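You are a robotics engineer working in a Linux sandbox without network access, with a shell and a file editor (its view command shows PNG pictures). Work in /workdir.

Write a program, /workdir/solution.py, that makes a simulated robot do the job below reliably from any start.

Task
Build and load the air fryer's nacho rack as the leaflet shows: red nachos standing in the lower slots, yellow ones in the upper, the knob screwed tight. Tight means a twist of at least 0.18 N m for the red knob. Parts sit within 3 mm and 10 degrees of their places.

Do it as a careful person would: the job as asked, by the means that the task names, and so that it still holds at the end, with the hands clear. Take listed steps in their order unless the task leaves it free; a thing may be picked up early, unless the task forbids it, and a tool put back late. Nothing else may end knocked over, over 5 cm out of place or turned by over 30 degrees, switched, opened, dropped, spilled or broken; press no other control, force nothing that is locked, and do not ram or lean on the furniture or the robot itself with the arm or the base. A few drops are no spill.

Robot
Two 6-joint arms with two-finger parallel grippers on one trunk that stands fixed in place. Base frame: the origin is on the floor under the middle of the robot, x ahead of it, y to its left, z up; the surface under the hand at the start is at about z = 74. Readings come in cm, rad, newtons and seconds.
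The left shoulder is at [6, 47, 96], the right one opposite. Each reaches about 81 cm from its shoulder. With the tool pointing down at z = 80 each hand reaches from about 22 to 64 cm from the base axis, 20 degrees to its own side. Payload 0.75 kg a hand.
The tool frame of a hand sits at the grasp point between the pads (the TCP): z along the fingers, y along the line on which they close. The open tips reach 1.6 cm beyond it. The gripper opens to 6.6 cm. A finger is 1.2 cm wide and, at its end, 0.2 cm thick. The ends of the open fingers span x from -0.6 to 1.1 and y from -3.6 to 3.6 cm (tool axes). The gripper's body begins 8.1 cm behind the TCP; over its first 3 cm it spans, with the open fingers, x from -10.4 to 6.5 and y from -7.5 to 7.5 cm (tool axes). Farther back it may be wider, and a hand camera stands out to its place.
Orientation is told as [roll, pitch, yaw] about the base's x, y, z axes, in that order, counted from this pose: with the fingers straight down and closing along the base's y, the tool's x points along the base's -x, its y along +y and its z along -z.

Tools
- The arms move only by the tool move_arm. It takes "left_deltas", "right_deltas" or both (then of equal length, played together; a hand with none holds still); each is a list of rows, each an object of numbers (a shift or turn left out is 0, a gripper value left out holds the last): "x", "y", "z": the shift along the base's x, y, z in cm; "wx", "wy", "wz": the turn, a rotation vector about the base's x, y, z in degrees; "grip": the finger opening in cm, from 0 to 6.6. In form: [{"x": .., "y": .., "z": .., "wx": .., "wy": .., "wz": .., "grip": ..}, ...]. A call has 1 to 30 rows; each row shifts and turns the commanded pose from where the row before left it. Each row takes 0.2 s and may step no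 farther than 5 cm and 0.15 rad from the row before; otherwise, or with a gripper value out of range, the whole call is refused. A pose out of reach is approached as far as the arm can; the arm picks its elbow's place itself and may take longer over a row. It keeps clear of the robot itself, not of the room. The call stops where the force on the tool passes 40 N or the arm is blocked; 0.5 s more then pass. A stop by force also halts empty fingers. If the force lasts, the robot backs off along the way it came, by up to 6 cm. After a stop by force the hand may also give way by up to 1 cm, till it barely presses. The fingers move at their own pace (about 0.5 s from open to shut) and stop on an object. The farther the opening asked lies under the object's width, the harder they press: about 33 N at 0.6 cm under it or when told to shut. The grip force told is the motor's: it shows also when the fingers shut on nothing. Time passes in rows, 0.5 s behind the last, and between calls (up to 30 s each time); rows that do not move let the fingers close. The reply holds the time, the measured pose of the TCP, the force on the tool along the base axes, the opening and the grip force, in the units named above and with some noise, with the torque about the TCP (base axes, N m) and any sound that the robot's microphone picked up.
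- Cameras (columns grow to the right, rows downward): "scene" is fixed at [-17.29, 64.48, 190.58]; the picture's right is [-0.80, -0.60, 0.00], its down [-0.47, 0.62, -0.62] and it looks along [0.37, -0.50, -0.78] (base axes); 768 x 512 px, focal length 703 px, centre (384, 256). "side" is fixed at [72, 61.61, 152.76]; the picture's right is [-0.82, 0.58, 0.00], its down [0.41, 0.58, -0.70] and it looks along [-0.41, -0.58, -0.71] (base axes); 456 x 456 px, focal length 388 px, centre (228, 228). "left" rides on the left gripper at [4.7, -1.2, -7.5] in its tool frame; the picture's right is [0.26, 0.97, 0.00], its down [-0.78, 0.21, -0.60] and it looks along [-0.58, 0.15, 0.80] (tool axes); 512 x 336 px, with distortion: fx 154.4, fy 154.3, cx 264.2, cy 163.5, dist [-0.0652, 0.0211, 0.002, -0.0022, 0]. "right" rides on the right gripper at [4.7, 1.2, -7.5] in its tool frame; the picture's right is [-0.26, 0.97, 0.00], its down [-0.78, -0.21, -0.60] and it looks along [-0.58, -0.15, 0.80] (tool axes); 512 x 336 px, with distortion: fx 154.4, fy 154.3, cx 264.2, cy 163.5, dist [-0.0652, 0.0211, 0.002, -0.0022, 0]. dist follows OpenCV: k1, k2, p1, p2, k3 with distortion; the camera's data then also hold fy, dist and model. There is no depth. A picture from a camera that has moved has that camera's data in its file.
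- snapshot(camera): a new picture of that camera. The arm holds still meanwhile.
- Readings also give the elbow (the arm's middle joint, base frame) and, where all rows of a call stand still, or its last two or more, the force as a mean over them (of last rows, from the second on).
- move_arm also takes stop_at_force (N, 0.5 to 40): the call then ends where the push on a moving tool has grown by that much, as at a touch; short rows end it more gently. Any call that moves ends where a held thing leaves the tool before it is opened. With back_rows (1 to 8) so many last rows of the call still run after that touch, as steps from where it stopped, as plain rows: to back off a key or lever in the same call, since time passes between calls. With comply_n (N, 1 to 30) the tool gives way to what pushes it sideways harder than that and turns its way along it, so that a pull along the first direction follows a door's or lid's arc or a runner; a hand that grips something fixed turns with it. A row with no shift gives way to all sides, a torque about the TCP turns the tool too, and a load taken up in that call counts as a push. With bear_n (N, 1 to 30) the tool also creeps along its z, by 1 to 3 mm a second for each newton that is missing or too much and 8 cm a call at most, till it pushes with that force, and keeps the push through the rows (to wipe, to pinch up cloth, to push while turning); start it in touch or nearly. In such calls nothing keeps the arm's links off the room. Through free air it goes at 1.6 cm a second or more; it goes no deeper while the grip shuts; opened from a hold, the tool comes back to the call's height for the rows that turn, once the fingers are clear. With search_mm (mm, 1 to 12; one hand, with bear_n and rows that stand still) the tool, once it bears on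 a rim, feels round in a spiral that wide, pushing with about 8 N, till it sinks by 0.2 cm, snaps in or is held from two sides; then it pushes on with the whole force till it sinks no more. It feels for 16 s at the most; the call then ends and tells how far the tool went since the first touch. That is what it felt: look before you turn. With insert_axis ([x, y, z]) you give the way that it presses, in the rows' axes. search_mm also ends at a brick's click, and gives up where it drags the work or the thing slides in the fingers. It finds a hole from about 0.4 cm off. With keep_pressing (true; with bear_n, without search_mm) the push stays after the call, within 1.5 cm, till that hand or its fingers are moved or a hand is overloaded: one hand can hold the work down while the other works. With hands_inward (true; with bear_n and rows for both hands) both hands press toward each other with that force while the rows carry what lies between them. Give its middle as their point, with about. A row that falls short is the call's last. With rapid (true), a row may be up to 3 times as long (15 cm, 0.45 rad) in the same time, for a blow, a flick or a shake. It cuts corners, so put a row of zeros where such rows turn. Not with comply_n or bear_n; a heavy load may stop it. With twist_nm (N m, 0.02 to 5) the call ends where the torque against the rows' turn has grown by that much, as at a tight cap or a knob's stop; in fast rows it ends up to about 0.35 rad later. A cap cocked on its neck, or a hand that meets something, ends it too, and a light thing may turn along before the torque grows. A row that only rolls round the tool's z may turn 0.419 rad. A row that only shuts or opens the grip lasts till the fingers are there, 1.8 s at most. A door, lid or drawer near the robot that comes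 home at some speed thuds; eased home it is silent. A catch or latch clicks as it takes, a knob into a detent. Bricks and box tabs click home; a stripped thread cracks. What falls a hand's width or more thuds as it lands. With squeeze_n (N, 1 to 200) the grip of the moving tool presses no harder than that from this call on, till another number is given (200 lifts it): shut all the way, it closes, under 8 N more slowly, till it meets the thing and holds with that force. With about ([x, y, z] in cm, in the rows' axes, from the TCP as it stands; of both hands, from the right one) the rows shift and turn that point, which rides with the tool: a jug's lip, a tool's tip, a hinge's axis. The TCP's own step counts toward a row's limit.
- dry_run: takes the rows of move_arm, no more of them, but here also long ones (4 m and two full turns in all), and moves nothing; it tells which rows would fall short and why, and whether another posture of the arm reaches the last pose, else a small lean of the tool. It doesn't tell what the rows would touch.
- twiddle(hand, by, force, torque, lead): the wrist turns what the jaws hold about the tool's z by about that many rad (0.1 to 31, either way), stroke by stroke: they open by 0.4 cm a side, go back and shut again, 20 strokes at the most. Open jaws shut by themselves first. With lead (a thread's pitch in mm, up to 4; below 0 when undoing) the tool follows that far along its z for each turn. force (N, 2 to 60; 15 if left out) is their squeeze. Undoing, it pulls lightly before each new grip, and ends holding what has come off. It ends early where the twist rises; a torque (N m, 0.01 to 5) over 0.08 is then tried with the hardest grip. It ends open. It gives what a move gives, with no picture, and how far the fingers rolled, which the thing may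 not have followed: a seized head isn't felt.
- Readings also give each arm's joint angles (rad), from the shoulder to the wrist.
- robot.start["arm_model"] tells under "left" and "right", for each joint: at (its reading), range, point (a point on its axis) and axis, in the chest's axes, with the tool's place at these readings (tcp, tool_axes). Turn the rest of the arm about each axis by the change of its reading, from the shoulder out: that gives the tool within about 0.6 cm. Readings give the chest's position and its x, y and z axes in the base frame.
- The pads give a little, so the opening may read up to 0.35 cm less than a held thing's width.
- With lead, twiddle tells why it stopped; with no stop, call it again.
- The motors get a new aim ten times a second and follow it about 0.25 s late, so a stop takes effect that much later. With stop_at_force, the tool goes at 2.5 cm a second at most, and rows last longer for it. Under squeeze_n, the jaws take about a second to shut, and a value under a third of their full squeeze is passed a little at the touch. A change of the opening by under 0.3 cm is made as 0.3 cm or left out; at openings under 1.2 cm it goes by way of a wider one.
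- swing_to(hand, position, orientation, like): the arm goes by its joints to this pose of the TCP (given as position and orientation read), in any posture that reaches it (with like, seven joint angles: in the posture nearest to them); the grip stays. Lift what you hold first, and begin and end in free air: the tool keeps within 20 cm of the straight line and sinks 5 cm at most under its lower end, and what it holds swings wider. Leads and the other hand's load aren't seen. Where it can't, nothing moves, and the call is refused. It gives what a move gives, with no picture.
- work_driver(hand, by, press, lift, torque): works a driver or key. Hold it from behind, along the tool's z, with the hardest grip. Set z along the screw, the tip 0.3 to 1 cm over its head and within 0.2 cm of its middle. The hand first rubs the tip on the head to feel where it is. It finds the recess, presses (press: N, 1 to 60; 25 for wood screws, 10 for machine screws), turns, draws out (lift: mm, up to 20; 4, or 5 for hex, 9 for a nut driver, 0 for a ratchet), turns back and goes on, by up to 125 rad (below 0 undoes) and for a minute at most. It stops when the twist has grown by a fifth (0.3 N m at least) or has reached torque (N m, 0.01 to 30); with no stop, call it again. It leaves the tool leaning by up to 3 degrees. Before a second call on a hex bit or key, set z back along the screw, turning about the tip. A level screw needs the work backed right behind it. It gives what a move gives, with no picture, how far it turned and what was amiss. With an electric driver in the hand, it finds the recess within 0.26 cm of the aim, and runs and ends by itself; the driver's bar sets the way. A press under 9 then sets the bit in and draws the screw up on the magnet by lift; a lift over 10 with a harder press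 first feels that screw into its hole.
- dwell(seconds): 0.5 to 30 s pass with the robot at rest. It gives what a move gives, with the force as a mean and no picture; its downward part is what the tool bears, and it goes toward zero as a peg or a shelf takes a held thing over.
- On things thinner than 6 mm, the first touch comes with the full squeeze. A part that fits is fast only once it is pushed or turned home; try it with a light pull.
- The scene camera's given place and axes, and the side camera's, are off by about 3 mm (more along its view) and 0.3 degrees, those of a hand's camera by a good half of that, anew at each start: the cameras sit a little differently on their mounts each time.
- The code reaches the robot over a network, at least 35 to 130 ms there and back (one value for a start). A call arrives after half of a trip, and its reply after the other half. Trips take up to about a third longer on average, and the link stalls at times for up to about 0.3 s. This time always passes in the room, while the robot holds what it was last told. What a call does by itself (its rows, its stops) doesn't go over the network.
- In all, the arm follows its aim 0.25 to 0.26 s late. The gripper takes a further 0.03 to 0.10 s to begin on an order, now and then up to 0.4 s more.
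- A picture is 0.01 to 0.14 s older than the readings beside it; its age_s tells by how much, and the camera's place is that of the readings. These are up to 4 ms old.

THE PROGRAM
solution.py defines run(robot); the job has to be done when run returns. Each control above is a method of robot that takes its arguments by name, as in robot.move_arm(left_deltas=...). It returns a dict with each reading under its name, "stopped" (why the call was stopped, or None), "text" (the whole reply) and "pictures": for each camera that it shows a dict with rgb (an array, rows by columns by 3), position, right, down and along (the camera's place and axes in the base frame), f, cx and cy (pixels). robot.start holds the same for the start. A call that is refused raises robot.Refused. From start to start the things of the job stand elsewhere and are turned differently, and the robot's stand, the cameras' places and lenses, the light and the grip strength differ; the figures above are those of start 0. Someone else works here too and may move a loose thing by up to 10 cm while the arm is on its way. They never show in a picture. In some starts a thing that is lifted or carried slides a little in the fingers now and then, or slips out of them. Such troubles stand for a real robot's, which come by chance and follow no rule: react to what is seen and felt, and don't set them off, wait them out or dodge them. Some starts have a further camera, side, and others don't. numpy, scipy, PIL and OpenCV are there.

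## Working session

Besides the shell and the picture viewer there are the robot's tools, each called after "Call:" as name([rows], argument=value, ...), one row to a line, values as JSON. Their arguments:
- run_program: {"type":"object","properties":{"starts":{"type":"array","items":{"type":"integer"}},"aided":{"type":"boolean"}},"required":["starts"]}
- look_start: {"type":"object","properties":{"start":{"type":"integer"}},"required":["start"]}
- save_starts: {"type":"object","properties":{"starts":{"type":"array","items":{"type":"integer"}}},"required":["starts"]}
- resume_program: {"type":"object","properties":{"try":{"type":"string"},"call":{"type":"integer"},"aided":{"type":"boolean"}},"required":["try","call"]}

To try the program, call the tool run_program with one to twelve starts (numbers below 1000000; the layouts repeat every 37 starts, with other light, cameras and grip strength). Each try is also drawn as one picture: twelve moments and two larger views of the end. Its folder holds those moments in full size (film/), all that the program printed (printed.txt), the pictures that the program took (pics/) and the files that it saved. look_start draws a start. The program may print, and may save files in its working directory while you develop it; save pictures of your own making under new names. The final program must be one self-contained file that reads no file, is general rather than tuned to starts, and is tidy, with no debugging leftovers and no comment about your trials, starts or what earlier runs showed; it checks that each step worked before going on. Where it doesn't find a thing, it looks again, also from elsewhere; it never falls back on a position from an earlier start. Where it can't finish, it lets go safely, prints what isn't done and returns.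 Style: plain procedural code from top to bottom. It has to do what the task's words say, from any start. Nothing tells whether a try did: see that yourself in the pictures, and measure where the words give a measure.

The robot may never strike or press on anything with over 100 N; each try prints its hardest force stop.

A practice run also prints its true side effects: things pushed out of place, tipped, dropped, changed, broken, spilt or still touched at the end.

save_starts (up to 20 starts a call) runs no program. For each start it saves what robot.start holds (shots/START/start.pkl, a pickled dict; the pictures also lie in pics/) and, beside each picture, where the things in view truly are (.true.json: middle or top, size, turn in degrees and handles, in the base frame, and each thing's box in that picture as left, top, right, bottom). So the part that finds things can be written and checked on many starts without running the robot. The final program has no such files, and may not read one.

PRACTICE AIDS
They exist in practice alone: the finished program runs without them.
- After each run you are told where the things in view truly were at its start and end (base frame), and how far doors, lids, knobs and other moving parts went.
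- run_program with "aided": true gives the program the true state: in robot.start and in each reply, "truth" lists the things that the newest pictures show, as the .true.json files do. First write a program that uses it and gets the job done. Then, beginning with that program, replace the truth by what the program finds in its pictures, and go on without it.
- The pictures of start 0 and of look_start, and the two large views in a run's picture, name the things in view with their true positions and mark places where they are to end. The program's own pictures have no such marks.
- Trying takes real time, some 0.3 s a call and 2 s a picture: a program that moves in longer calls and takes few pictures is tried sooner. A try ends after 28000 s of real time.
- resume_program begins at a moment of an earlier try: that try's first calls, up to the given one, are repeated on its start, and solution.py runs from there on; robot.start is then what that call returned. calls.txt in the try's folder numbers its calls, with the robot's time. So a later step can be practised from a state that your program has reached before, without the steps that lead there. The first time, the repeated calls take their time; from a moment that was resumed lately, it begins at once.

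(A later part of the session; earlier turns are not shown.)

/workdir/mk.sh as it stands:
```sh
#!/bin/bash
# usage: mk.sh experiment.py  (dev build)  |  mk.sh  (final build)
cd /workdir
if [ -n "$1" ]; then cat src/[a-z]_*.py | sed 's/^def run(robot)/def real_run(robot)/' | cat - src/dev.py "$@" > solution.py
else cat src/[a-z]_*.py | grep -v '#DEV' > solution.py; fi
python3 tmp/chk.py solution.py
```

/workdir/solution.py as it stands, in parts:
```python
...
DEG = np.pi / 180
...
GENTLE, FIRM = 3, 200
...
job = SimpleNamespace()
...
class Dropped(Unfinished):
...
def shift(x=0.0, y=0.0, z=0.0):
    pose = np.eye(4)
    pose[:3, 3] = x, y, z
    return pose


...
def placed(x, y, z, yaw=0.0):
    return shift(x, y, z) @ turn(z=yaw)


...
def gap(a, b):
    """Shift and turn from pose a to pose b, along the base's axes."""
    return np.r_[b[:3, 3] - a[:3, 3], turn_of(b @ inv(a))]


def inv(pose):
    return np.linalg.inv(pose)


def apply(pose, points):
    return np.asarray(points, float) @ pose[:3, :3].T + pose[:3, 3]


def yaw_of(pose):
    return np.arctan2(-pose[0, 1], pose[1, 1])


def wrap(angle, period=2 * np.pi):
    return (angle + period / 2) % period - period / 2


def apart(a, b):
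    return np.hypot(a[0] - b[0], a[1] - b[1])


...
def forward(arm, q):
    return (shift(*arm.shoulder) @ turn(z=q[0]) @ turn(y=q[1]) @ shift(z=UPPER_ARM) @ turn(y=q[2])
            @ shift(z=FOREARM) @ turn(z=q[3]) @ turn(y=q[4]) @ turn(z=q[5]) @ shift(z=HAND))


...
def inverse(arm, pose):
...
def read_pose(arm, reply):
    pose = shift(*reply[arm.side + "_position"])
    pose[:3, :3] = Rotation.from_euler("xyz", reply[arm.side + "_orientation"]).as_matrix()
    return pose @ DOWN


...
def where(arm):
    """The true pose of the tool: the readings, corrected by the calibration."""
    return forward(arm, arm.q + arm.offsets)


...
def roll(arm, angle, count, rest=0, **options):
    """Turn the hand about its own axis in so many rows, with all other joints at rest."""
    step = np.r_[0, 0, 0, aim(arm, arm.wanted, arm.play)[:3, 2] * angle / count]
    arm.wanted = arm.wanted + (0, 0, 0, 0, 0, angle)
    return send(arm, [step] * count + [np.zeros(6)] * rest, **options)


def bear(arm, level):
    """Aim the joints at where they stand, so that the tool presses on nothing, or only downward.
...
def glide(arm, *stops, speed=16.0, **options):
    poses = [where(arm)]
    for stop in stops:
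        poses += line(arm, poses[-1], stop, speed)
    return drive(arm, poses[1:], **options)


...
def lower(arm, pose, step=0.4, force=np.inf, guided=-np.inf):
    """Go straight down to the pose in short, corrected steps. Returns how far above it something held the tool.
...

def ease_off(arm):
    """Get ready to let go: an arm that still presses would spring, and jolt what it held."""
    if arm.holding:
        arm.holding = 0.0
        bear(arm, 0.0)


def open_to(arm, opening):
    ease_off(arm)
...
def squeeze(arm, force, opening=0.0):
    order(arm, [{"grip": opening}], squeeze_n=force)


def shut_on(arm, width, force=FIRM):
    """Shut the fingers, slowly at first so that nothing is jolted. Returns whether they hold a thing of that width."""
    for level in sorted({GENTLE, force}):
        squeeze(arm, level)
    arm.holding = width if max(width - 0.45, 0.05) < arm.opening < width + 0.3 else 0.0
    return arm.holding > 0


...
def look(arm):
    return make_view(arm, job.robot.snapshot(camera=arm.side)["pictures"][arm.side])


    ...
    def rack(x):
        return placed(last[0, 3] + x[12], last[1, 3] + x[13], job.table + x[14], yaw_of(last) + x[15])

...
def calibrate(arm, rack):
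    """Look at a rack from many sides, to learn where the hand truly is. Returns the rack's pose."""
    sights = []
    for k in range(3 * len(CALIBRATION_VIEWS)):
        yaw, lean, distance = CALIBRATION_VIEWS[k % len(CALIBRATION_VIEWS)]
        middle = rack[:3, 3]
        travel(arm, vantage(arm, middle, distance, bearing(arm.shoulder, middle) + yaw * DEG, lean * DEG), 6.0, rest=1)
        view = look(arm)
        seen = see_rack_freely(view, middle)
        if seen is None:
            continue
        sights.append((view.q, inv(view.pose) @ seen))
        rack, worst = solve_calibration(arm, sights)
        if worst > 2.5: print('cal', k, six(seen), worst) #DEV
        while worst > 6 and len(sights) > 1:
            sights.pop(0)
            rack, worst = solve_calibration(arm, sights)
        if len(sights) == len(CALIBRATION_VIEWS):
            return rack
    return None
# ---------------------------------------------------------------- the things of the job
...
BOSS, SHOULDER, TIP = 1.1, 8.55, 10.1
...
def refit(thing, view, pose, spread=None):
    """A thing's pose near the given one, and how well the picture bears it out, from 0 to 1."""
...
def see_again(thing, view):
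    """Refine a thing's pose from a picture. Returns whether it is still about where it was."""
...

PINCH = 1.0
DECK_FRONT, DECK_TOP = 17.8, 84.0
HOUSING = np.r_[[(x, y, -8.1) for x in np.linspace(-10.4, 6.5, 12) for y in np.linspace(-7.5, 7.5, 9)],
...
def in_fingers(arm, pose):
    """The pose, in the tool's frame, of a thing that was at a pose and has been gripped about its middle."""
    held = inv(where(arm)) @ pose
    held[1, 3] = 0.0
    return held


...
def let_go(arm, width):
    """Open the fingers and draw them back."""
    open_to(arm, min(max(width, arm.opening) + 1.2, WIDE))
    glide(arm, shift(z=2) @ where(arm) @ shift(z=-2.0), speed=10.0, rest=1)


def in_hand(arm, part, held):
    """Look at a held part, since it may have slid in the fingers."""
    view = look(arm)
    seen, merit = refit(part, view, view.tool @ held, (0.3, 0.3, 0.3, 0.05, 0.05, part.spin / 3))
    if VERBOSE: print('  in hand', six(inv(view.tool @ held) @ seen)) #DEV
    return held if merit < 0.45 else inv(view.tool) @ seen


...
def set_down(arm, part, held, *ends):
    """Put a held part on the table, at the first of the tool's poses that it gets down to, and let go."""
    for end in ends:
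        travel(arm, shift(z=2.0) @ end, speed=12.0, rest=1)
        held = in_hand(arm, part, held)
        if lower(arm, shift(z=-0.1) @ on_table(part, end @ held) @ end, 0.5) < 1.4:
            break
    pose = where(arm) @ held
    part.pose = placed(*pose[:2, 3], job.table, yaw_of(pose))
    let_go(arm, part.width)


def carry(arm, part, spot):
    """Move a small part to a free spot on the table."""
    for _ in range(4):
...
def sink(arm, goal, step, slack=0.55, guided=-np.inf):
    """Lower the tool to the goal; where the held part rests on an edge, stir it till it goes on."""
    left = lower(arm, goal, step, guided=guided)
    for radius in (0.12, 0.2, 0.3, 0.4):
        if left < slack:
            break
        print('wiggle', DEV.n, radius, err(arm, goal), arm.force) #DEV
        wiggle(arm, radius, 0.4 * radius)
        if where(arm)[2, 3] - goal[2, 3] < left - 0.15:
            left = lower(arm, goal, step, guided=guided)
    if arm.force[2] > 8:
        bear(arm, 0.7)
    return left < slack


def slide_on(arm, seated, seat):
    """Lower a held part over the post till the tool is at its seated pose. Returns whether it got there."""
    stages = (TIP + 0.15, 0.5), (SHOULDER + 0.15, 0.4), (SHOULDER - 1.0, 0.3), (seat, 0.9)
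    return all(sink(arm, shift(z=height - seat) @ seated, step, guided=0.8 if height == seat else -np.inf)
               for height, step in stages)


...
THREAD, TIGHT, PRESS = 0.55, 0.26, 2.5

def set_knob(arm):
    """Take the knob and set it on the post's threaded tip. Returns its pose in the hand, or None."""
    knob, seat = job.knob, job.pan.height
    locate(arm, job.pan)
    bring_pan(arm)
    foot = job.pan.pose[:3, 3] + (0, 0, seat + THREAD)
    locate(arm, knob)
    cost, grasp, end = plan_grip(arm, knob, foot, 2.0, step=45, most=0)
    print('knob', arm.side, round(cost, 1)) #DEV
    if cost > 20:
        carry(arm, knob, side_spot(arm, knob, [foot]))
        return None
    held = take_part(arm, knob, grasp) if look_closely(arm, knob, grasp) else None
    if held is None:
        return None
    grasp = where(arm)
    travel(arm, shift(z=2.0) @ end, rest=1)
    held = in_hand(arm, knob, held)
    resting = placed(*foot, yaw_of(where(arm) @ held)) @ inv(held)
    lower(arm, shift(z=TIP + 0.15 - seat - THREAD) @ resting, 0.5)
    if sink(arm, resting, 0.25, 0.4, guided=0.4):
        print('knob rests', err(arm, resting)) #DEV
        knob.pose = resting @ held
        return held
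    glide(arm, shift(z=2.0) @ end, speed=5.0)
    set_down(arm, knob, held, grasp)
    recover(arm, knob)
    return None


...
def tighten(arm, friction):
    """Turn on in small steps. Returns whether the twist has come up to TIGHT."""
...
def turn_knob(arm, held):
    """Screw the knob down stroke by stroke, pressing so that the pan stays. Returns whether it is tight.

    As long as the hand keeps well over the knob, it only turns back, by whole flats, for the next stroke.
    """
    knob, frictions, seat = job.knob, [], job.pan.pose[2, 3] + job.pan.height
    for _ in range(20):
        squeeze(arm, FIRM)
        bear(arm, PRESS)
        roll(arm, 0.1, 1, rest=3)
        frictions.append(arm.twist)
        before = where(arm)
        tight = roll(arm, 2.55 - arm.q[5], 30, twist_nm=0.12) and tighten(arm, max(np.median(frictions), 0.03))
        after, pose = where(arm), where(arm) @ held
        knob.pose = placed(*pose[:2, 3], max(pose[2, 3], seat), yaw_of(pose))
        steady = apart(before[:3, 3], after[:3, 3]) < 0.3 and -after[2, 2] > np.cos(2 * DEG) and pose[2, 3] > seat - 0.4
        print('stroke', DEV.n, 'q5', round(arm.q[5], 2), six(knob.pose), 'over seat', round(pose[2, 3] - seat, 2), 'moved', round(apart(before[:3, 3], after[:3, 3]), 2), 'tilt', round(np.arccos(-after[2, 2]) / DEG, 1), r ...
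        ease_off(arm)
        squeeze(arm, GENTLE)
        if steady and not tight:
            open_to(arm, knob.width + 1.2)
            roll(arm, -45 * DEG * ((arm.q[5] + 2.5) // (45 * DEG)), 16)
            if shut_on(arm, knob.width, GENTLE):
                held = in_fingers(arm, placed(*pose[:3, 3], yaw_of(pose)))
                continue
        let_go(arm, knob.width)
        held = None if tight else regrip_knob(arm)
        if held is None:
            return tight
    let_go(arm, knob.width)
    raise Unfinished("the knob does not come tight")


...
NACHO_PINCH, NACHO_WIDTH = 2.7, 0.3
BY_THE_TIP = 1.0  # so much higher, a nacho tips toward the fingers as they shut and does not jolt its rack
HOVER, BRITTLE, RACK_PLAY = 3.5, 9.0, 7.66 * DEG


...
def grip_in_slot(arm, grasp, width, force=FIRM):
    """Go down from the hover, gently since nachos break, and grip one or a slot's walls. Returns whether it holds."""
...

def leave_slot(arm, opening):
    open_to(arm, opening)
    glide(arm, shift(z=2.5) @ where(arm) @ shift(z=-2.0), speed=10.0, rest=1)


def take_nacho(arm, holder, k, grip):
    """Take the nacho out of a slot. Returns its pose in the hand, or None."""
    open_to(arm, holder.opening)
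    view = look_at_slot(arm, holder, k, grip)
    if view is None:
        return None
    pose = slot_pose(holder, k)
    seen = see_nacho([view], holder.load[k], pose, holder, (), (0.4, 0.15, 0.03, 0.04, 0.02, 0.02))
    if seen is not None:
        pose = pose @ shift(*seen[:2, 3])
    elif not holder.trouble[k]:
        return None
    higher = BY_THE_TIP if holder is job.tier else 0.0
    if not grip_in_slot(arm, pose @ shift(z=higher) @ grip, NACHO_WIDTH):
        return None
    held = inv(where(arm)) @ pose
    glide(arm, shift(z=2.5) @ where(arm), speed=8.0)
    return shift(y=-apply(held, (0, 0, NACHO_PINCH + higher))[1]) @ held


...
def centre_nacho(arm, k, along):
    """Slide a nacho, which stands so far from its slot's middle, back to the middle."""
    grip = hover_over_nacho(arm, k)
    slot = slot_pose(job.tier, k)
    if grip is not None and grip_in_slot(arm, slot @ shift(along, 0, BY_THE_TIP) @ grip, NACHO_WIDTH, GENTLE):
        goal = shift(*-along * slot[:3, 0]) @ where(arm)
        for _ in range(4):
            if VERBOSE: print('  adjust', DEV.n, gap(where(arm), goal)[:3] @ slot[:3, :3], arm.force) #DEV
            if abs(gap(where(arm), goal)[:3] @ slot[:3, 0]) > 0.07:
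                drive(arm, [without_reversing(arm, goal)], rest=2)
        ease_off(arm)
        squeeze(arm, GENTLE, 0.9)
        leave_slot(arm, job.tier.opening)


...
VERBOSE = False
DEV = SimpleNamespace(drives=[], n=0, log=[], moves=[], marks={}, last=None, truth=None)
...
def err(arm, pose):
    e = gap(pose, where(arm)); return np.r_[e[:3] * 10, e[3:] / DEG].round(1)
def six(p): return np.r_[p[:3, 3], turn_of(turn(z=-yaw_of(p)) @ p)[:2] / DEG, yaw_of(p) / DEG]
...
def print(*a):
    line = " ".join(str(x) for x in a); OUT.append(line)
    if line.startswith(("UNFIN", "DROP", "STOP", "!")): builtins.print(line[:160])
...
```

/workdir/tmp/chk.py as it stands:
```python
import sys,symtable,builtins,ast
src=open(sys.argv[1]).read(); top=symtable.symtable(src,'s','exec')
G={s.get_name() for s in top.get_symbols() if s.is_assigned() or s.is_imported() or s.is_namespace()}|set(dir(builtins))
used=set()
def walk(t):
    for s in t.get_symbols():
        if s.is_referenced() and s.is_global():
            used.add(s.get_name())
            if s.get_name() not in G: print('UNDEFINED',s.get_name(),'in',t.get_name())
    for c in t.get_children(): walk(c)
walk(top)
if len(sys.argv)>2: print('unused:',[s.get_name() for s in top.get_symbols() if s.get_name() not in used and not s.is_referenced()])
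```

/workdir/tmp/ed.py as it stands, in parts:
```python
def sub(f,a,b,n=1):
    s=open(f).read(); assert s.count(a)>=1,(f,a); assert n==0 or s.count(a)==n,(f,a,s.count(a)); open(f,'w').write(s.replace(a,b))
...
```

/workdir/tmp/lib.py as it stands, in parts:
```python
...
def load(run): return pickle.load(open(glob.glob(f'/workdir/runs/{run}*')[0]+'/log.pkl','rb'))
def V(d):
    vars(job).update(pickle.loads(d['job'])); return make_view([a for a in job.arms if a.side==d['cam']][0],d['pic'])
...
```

```bash
cd /workdir && cat tmp/ed.py && cat > tmp/p5.py <<'EOF'
from ed import *
# --- in-hand look allows for a slide
sub(E, '''def in_hand(arm, part, held):
    """Look at a held part, since it may have slid in the fingers."""
    view = look(arm)
    seen, merit = refit(part, view, view.tool @ held, (0.3, 0.3, 0.3, 0.05, 0.05, part.spin / 3))
    if VERBOSE: print('  in hand', six(inv(view.tool @ held) @ seen)) #DEV
    return held if merit < 0.45 else inv(view.tool) @ seen
''', '''def in_hand(view, part, held):
    """The pose of a held part as a picture shows it, since it may have slid in the fingers."""
    best = 0.45, held
    for slide in (0.0, 0.5, 1.0):
        seen, merit = refit(part, view, shift(z=-slide) @ view.tool @ held, (0.3, 0.3, 0.3, 0.05, 0.05, part.spin / 3))
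        if merit - 0.2 * slide > best[0]:
            best = merit - 0.2 * slide, inv(view.tool) @ seen
    if VERBOSE: print('  in hand', six(inv(held) @ best[1]), best[0]) #DEV
    return best[1]
''')
sub(E, "held = in_hand(arm, part, held)\n        if lower", "held = in_hand(look(arm), part, held)\n        if lower")
# --- stacking
sub(F, '''        if where(arm)[2, 3] - goal[2, 3] < left - 0.15:
            left = lower(arm, goal, step, guided=guided)
''', '''        if where(arm)[2, 3] - goal[2, 3] < left - 0.15:
            bear(arm, 1.0)
            left = lower(arm, shift(*(where(arm) - goal)[:2, 3]) @ goal, step, guided=guided)
''')
sub(F, '''    held = in_hand(arm, part, held)
    yaw = yaw_of(where(arm) @ held)
    if twist is not None:
        yaw += wrap(yaw_of(job.pan.pose) - yaw, 90 * DEG)
    if slide_on(arm, placed(*foot, yaw) @ inv(held), seat):
        part.pose = placed(*foot, yaw)
        let_go(arm, part.width)
        return True
    glide(arm, shift(z=rise) @ end, speed=5.0)
''', '''    view = look(arm)
    held = in_hand(view, part, held)
    yaw = yaw_of(view.tool @ held)
    if twist is not None:
        yaw += wrap(yaw_of(job.pan.pose) - yaw, 90 * DEG)
    if part is not job.riser or see_again(job.tier, view):
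        seated = placed(*job.pan.pose[:2, 3], foot[2], yaw)
        if slide_on(arm, seated @ inv(held), seat):
            part.pose = seated
            let_go(arm, part.width)
            return True
        glide(arm, shift(z=rise) @ end, speed=5.0)
''')
sub(F, '''def set_knob(arm):
''', '''def caught(arm):
    """Pull lightly. Returns whether what the hand holds is fast."""
    bear(arm, 0.0)
    before = where(arm)
    glide(arm, shift(z=1.3) @ before, speed=3.0, rest=1)
    bear(arm, 0.0)
    print('caught?', DEV.n, where(arm)[2, 3] - before[2, 3]) #DEV
    return where(arm)[2, 3] < before[2, 3] + 0.25


def set_knob(arm):
''')
sub(F, '''    held = in_hand(arm, knob, held)
    resting = placed(*foot, yaw_of(where(arm) @ held)) @ inv(held)
    lower(arm, shift(z=TIP + 0.15 - seat - THREAD) @ resting, 0.5)
    if sink(arm, resting, 0.25, 0.4, guided=0.4):
        print('knob rests', err(arm, resting)) #DEV
        knob.pose = resting @ held
        return held
    glide(arm, shift(z=2.0) @ end, speed=5.0)
''', '''    view = look(arm)
    held = in_hand(view, knob, held)
    if see_again(job.tier, view):
        resting = placed(*job.pan.pose[:2, 3], foot[2], yaw_of(view.tool @ held))
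        lower(arm, shift(z=TIP + 0.15 - seat - THREAD) @ resting @ inv(held), 0.5)
        if sink(arm, resting @ inv(held), 0.25, 0.4, guided=0.4) or caught(arm):
            print('knob rests', err(arm, resting @ inv(held))) #DEV
            knob.pose = resting
            return inv(where(arm)) @ resting
        glide(arm, shift(z=2.0) @ where(arm), speed=5.0)
''')
sub(F, '''    As long as the hand keeps well over the knob, it only turns back, by whole flats, for the next stroke.
    """
''', '''    As long as the hand keeps well over the knob, it only turns back, by whole flats, for the next stroke.
    A twist counts only while the fingers are clear of the rack's hub.
    """
''')
sub(F, '''        tight = roll(arm, 2.55 - arm.q[5], 30, twist_nm=0.12) and tighten(arm, max(np.median(frictions), 0.03))
        after, pose = where(arm), where(arm) @ held
        knob.pose = placed(*pose[:2, 3], max(pose[2, 3], seat), yaw_of(pose))
        steady = apart(before[:3, 3], after[:3, 3]) < 0.3 and -after[2, 2] > np.cos(2 * DEG) and pose[2, 3] > seat - 0.4
''', '''        tight = (roll(arm, 2.55 - arm.q[5], 30, twist_nm=0.12) and where(arm)[2, 3] > seat + FINGER_END + 0.3
                 and tighten(arm, max(np.median(frictions), 0.03)) and where(arm)[2, 3] > seat + FINGER_END)
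        after, pose = where(arm), where(arm) @ held
        knob.pose = placed(*pose[:2, 3], max(pose[2, 3], seat), yaw_of(pose))
        steady = apart(before[:3, 3], after[:3, 3]) < 0.3 and -after[2, 2] > np.cos(2 * DEG)
''')
sub(F, '''            if shut_on(arm, knob.width, GENTLE):
                held = in_fingers(arm, placed(*pose[:3, 3], yaw_of(pose)))
                continue
''', '''            above = where(arm)[2, 3] - PINCH - knob.pose[2, 3] - knob.pinch
            print('above', round(above, 2)) #DEV
            if -0.4 < above < 0.6 and shut_on(arm, knob.width, GENTLE):
                held = in_fingers(arm, knob.pose)
                continue
''')
sub(E, "PINCH = 1.0\n", "PINCH, FINGER_END = 1.0, 1.6\n")
# --- light pinch on nachos
sub(G, '''BY_THE_TIP = 1.0  # so much higher, a nacho tips toward the fingers as they shut and does not jolt its rack
''', '''BY_THE_TIP = 1.0  # so much higher, a nacho tips toward the fingers as they shut and does not jolt its rack
LIGHT_PINCH = 0.15  # the opening that holds a nacho with a few newtons; told to shut, the fingers would snap onto it
''')
sub(G, '''def leave_slot(arm, opening):''', '''def pinch_nacho(arm, grasp):
    """Go down from the hover and pinch a nacho lightly. Returns whether the tool got there."""
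    arrived = lower(arm, grasp, 0.5, BRITTLE) < 0.3
    if arrived:
        squeeze(arm, GENTLE, LIGHT_PINCH)
        if VERBOSE: print('  pinched', DEV.n, arm.opening, DEV.last[arm.side + '_finger_force'], err(arm, grasp)) #DEV
    return arrived


def leave_slot(arm, opening):''')
sub(G, '''    if not grip_in_slot(arm, pose @ shift(z=higher) @ grip, NACHO_WIDTH):
        return None
    held = inv(where(arm)) @ pose
    glide(arm, shift(z=2.5) @ where(arm), speed=8.0)
    return shift(y=-apply(held, (0, 0, NACHO_PINCH + higher))[1]) @ held
''', '''    if pinch_nacho(arm, pose @ shift(z=higher) @ grip):
        held = inv(where(arm)) @ pose
        glide(arm, shift(z=2.5) @ where(arm), speed=8.0)
        if shut_on(arm, NACHO_WIDTH):
            return shift(y=-apply(held, (0, 0, NACHO_PINCH + higher))[1]) @ held
    print('MISSED', DEV.n, arm.opening) #DEV
    leave_slot(arm, holder.opening)
    return None
''')
sub(G, '''    if grip is not None and grip_in_slot(arm, slot @ shift(along, 0, BY_THE_TIP) @ grip, NACHO_WIDTH, GENTLE):
''', '''    if grip is None:
        return
    if pinch_nacho(arm, slot @ shift(along, 0, BY_THE_TIP) @ grip):
''')
sub(G, '''        ease_off(arm)
        squeeze(arm, GENTLE, 0.9)
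        leave_slot(arm, job.tier.opening)
''', '''        bear(arm, 0.0)
        squeeze(arm, GENTLE, 0.9)
    leave_slot(arm, job.tier.opening)
''')
EOF
cd tmp && python3 p5.py && cd .. && ./mk.sh tmp/full.py && python3 tmp/chk.py solution.py; cat tmp/full.py
```

```text
def sub(f,a,b,n=1):
    s=open(f).read(); assert s.count(a)>=1,(f,a); assert n==0 or s.count(a)==n,(f,a,s.count(a)); open(f,'w').write(s.replace(a,b))
def cut(f,start,end,new=''):
    s=open(f).read(); i=s.index(start); j=s.index(end,i) if end else len(s); open(f,'w').write(s[:i]+new+s[j:])
A,B,C,D,E,F,G,H=['/workdir/src/%s.py'%n for n in 'a_arm b_see c_cal d_find e_hand f_stack g_nacho h_run'.split()]
def experiment(robot):
    global VERBOSE
    VERBOSE = True
    try: real_run(robot)
    except Exception:
        import traceback; print('! CRASH', DEV.n); print(traceback.format_exc())
```

```bash
cd /workdir && cat > tmp/p6.py <<'EOF'
from ed import *
sub(A, '''def shut_on(arm, width, force=FIRM):
    """Shut the fingers, slowly at first so that nothing is jolted. Returns whether they hold a thing of that width."""
    for level in sorted({GENTLE, force}):
        squeeze(arm, level)
    arm.holding = width if max(width - 0.45, 0.05) < arm.opening < width + 0.3 else 0.0
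    return arm.holding > 0
''', '''def holds(arm, width):
    """Whether the shut fingers hold a thing of that width."""
    arm.holding = width if max(width - 0.45, 0.05) < arm.opening < width + 0.3 else 0.0
    return arm.holding > 0


def shut_on(arm, width, force=FIRM):
    """Shut the fingers, slowly at first so that nothing is jolted. Returns whether they hold a thing of that width."""
    for level in sorted({GENTLE, force}):
        squeeze(arm, level)
    return holds(arm, width)
''')
sub(G, '''        if shut_on(arm, NACHO_WIDTH):
            return shift''', '''        squeeze(arm, FIRM)
        if holds(arm, NACHO_WIDTH):
            return shift''')
EOF
cd tmp && python3 p6.py && cd .. && ./mk.sh tmp/full.py && python3 tmp/chk.py solution.py; cat > tmp/t49.py <<'EOF'
from lib import *
import builtins
for run in ['059_start261','059_start270','059_start259','056_start222','056_start252']:
    dd=glob.glob(f'/workdir/runs/{run}*')[0]; M=pickle.load(open(dd+'/mov.pkl','rb'))
    for d in load(run):
        if d['tag'].startswith('in_hand<'):
            v=V(d); arm=[a for a in job.arms if a.side==d['cam']][0]
            part={2.65:job.knob,2.66:job.riser}.get(arm.holding) or min([a.rack for a in job.arms if a.rack is not job.tier],key=lambda r:apart(r.pose[:3,3],arm.rack.pose[:3,3]))
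            sq=[m for m in M if m[0]<d['n'] and 'shut_on' in m[3].get('tag','') and arm.side+'_deltas' in m[2]][-1]
            T=forward(arm,inverse(arm,read_pose(arm,sq[3]))+arm.offsets); held=inv(T)@part.pose; held[1,3]=0
            h=in_hand(v,part,held); s=''
            if part.name!='rack' and job.tier and 'set_down' not in d['tag']:
                old=job.tier.pose; s=(see_again(job.tier,v),job.tier.pose[:3,3]-old[:3,3])
            print(run,d['n'],part.name,six(inv(held)@h),s)
EOF
cd tmp && python3 t49.py
```

```text
059_start261 66 riser [ 0.09  0.11 -0.04  0.24 -0.01  0.  ] 
059_start261 127 rack [ 0.09  0.02 -0.01 -0.29 -0.38 -0.2 ] 
059_start261 169 riser [ 0.06  0.05 -0.18  0.59 -0.42  0.  ] (np.True_, array([ 0.01, -0.01,  0.02]))
059_start261 767 rack [ 0.17 -0.06 -0.29 -0.21 -1.03 -1.91] 
059_start261 804 knob [ 0.08  0.3  -1.1  -1.51  0.03  1.85] (np.True_, array([ 0.02, -0.02, -0.01]))
059_start261 821 knob [-0.01 -0.01 -0.7  -0.26 -0.31 -0.59] 
059_start270 96 rack [ 0.24 -0.02  0.01  0.33 -0.66  0.02] 
059_start270 143 riser [ 0.15 -0.06 -0.07 -0.05 -0.33 -0.  ] (np.True_, array([0.02, 0.01, 0.06]))
059_start270 735 rack [ 0.04  0.   -0.33 -0.21 -0.35 -0.98] 
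059_start270 777 knob [ 0.09 -0.16  0.06 -0.13  0.6   1.21] 
059_start270 813 knob [ 0.08 -0.1   0.05  0.62  0.   -1.35] (np.True_, array([ 0.03, -0.05, -0.04]))
059_start259 153 rack [-0.02 -0.03 -0.04  0.19 -0.07 -0.11] 
059_start259 199 riser [-0.01 -0.03 -0.07  0.32 -0.29  0.  ] (np.True_, array([-0.02, -0.02, -0.01]))
059_start259 234 knob [-0.03 -0.08  0.03  0.18 -0.12  0.97] 
059_start259 749 rack [-0.1  -0.01  0.   -1.03 -0.71  0.13] 
059_start259 786 knob [-0.07 -0.08 -0.    0.3  -0.3  -0.64] (np.True_, array([-0.04, -0.03,  0.04]))
056_start222 92 rack [-0.1  -0.02  0.02  0.05 -0.45  0.12] 
056_start222 131 riser [-0.02 -0.01 -0.04 -0.41 -0.59 -0.  ] (np.True_, array([-0.06, -0.01,  0.01]))
056_start222 667 rack [-0.1  -0.   -0.03 -0.78  0.14 -0.25] 
056_start222 704 knob [-0.1  -0.06 -0.02  0.53 -0.44 -0.21] (np.True_, array([0.37, 0.43, 0.04]))
056_start252 66 riser [-0.13  0.02 -0.06 -0.22 -0.29 -0.  ] 
056_start252 124 rack [-0.11 -0.05  0.03 -0.39 -0.27 -0.15] 
056_start252 167 riser [-0.09 -0.04 -0.01  0.35 -0.08  0.  ] (np.True_, array([0.01, 0.02, 0.02]))
056_start252 697 rack [-0.16 -0.01 -0.01  0.01 -0.44  0.5 ] 
056_start252 739 knob [ 0.  0. -0. -0.  0.  0.] (np.True_, array([-0.02,  0.04, -0.03]))
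```

```bash
cd /workdir && cat > tmp/p7.py <<'EOF'
from ed import *
sub(F, '''    held = in_hand(view, knob, held)
    if see_again(job.tier, view):
''', '''    gripped, held = held, in_hand(view, knob, held)
    if abs(gap(gripped, held)[2]) < 0.35 and see_again(job.tier, view):
''')
sub(F, '''    """Take the knob and set it on the post's threaded tip. Returns its pose in the hand, or None."""
''', '''    """Take the knob and set it on the post's threaded tip. Returns its pose in the hand, or None.

    If it slides in the fingers on the way, or does not go on, it is put back on the table.
    """
''')
EOF
cd tmp && python3 p7.py && cd .. && ./mk.sh tmp/full.py && python3 tmp/chk.py solution.py
```

```text
(no output)
```

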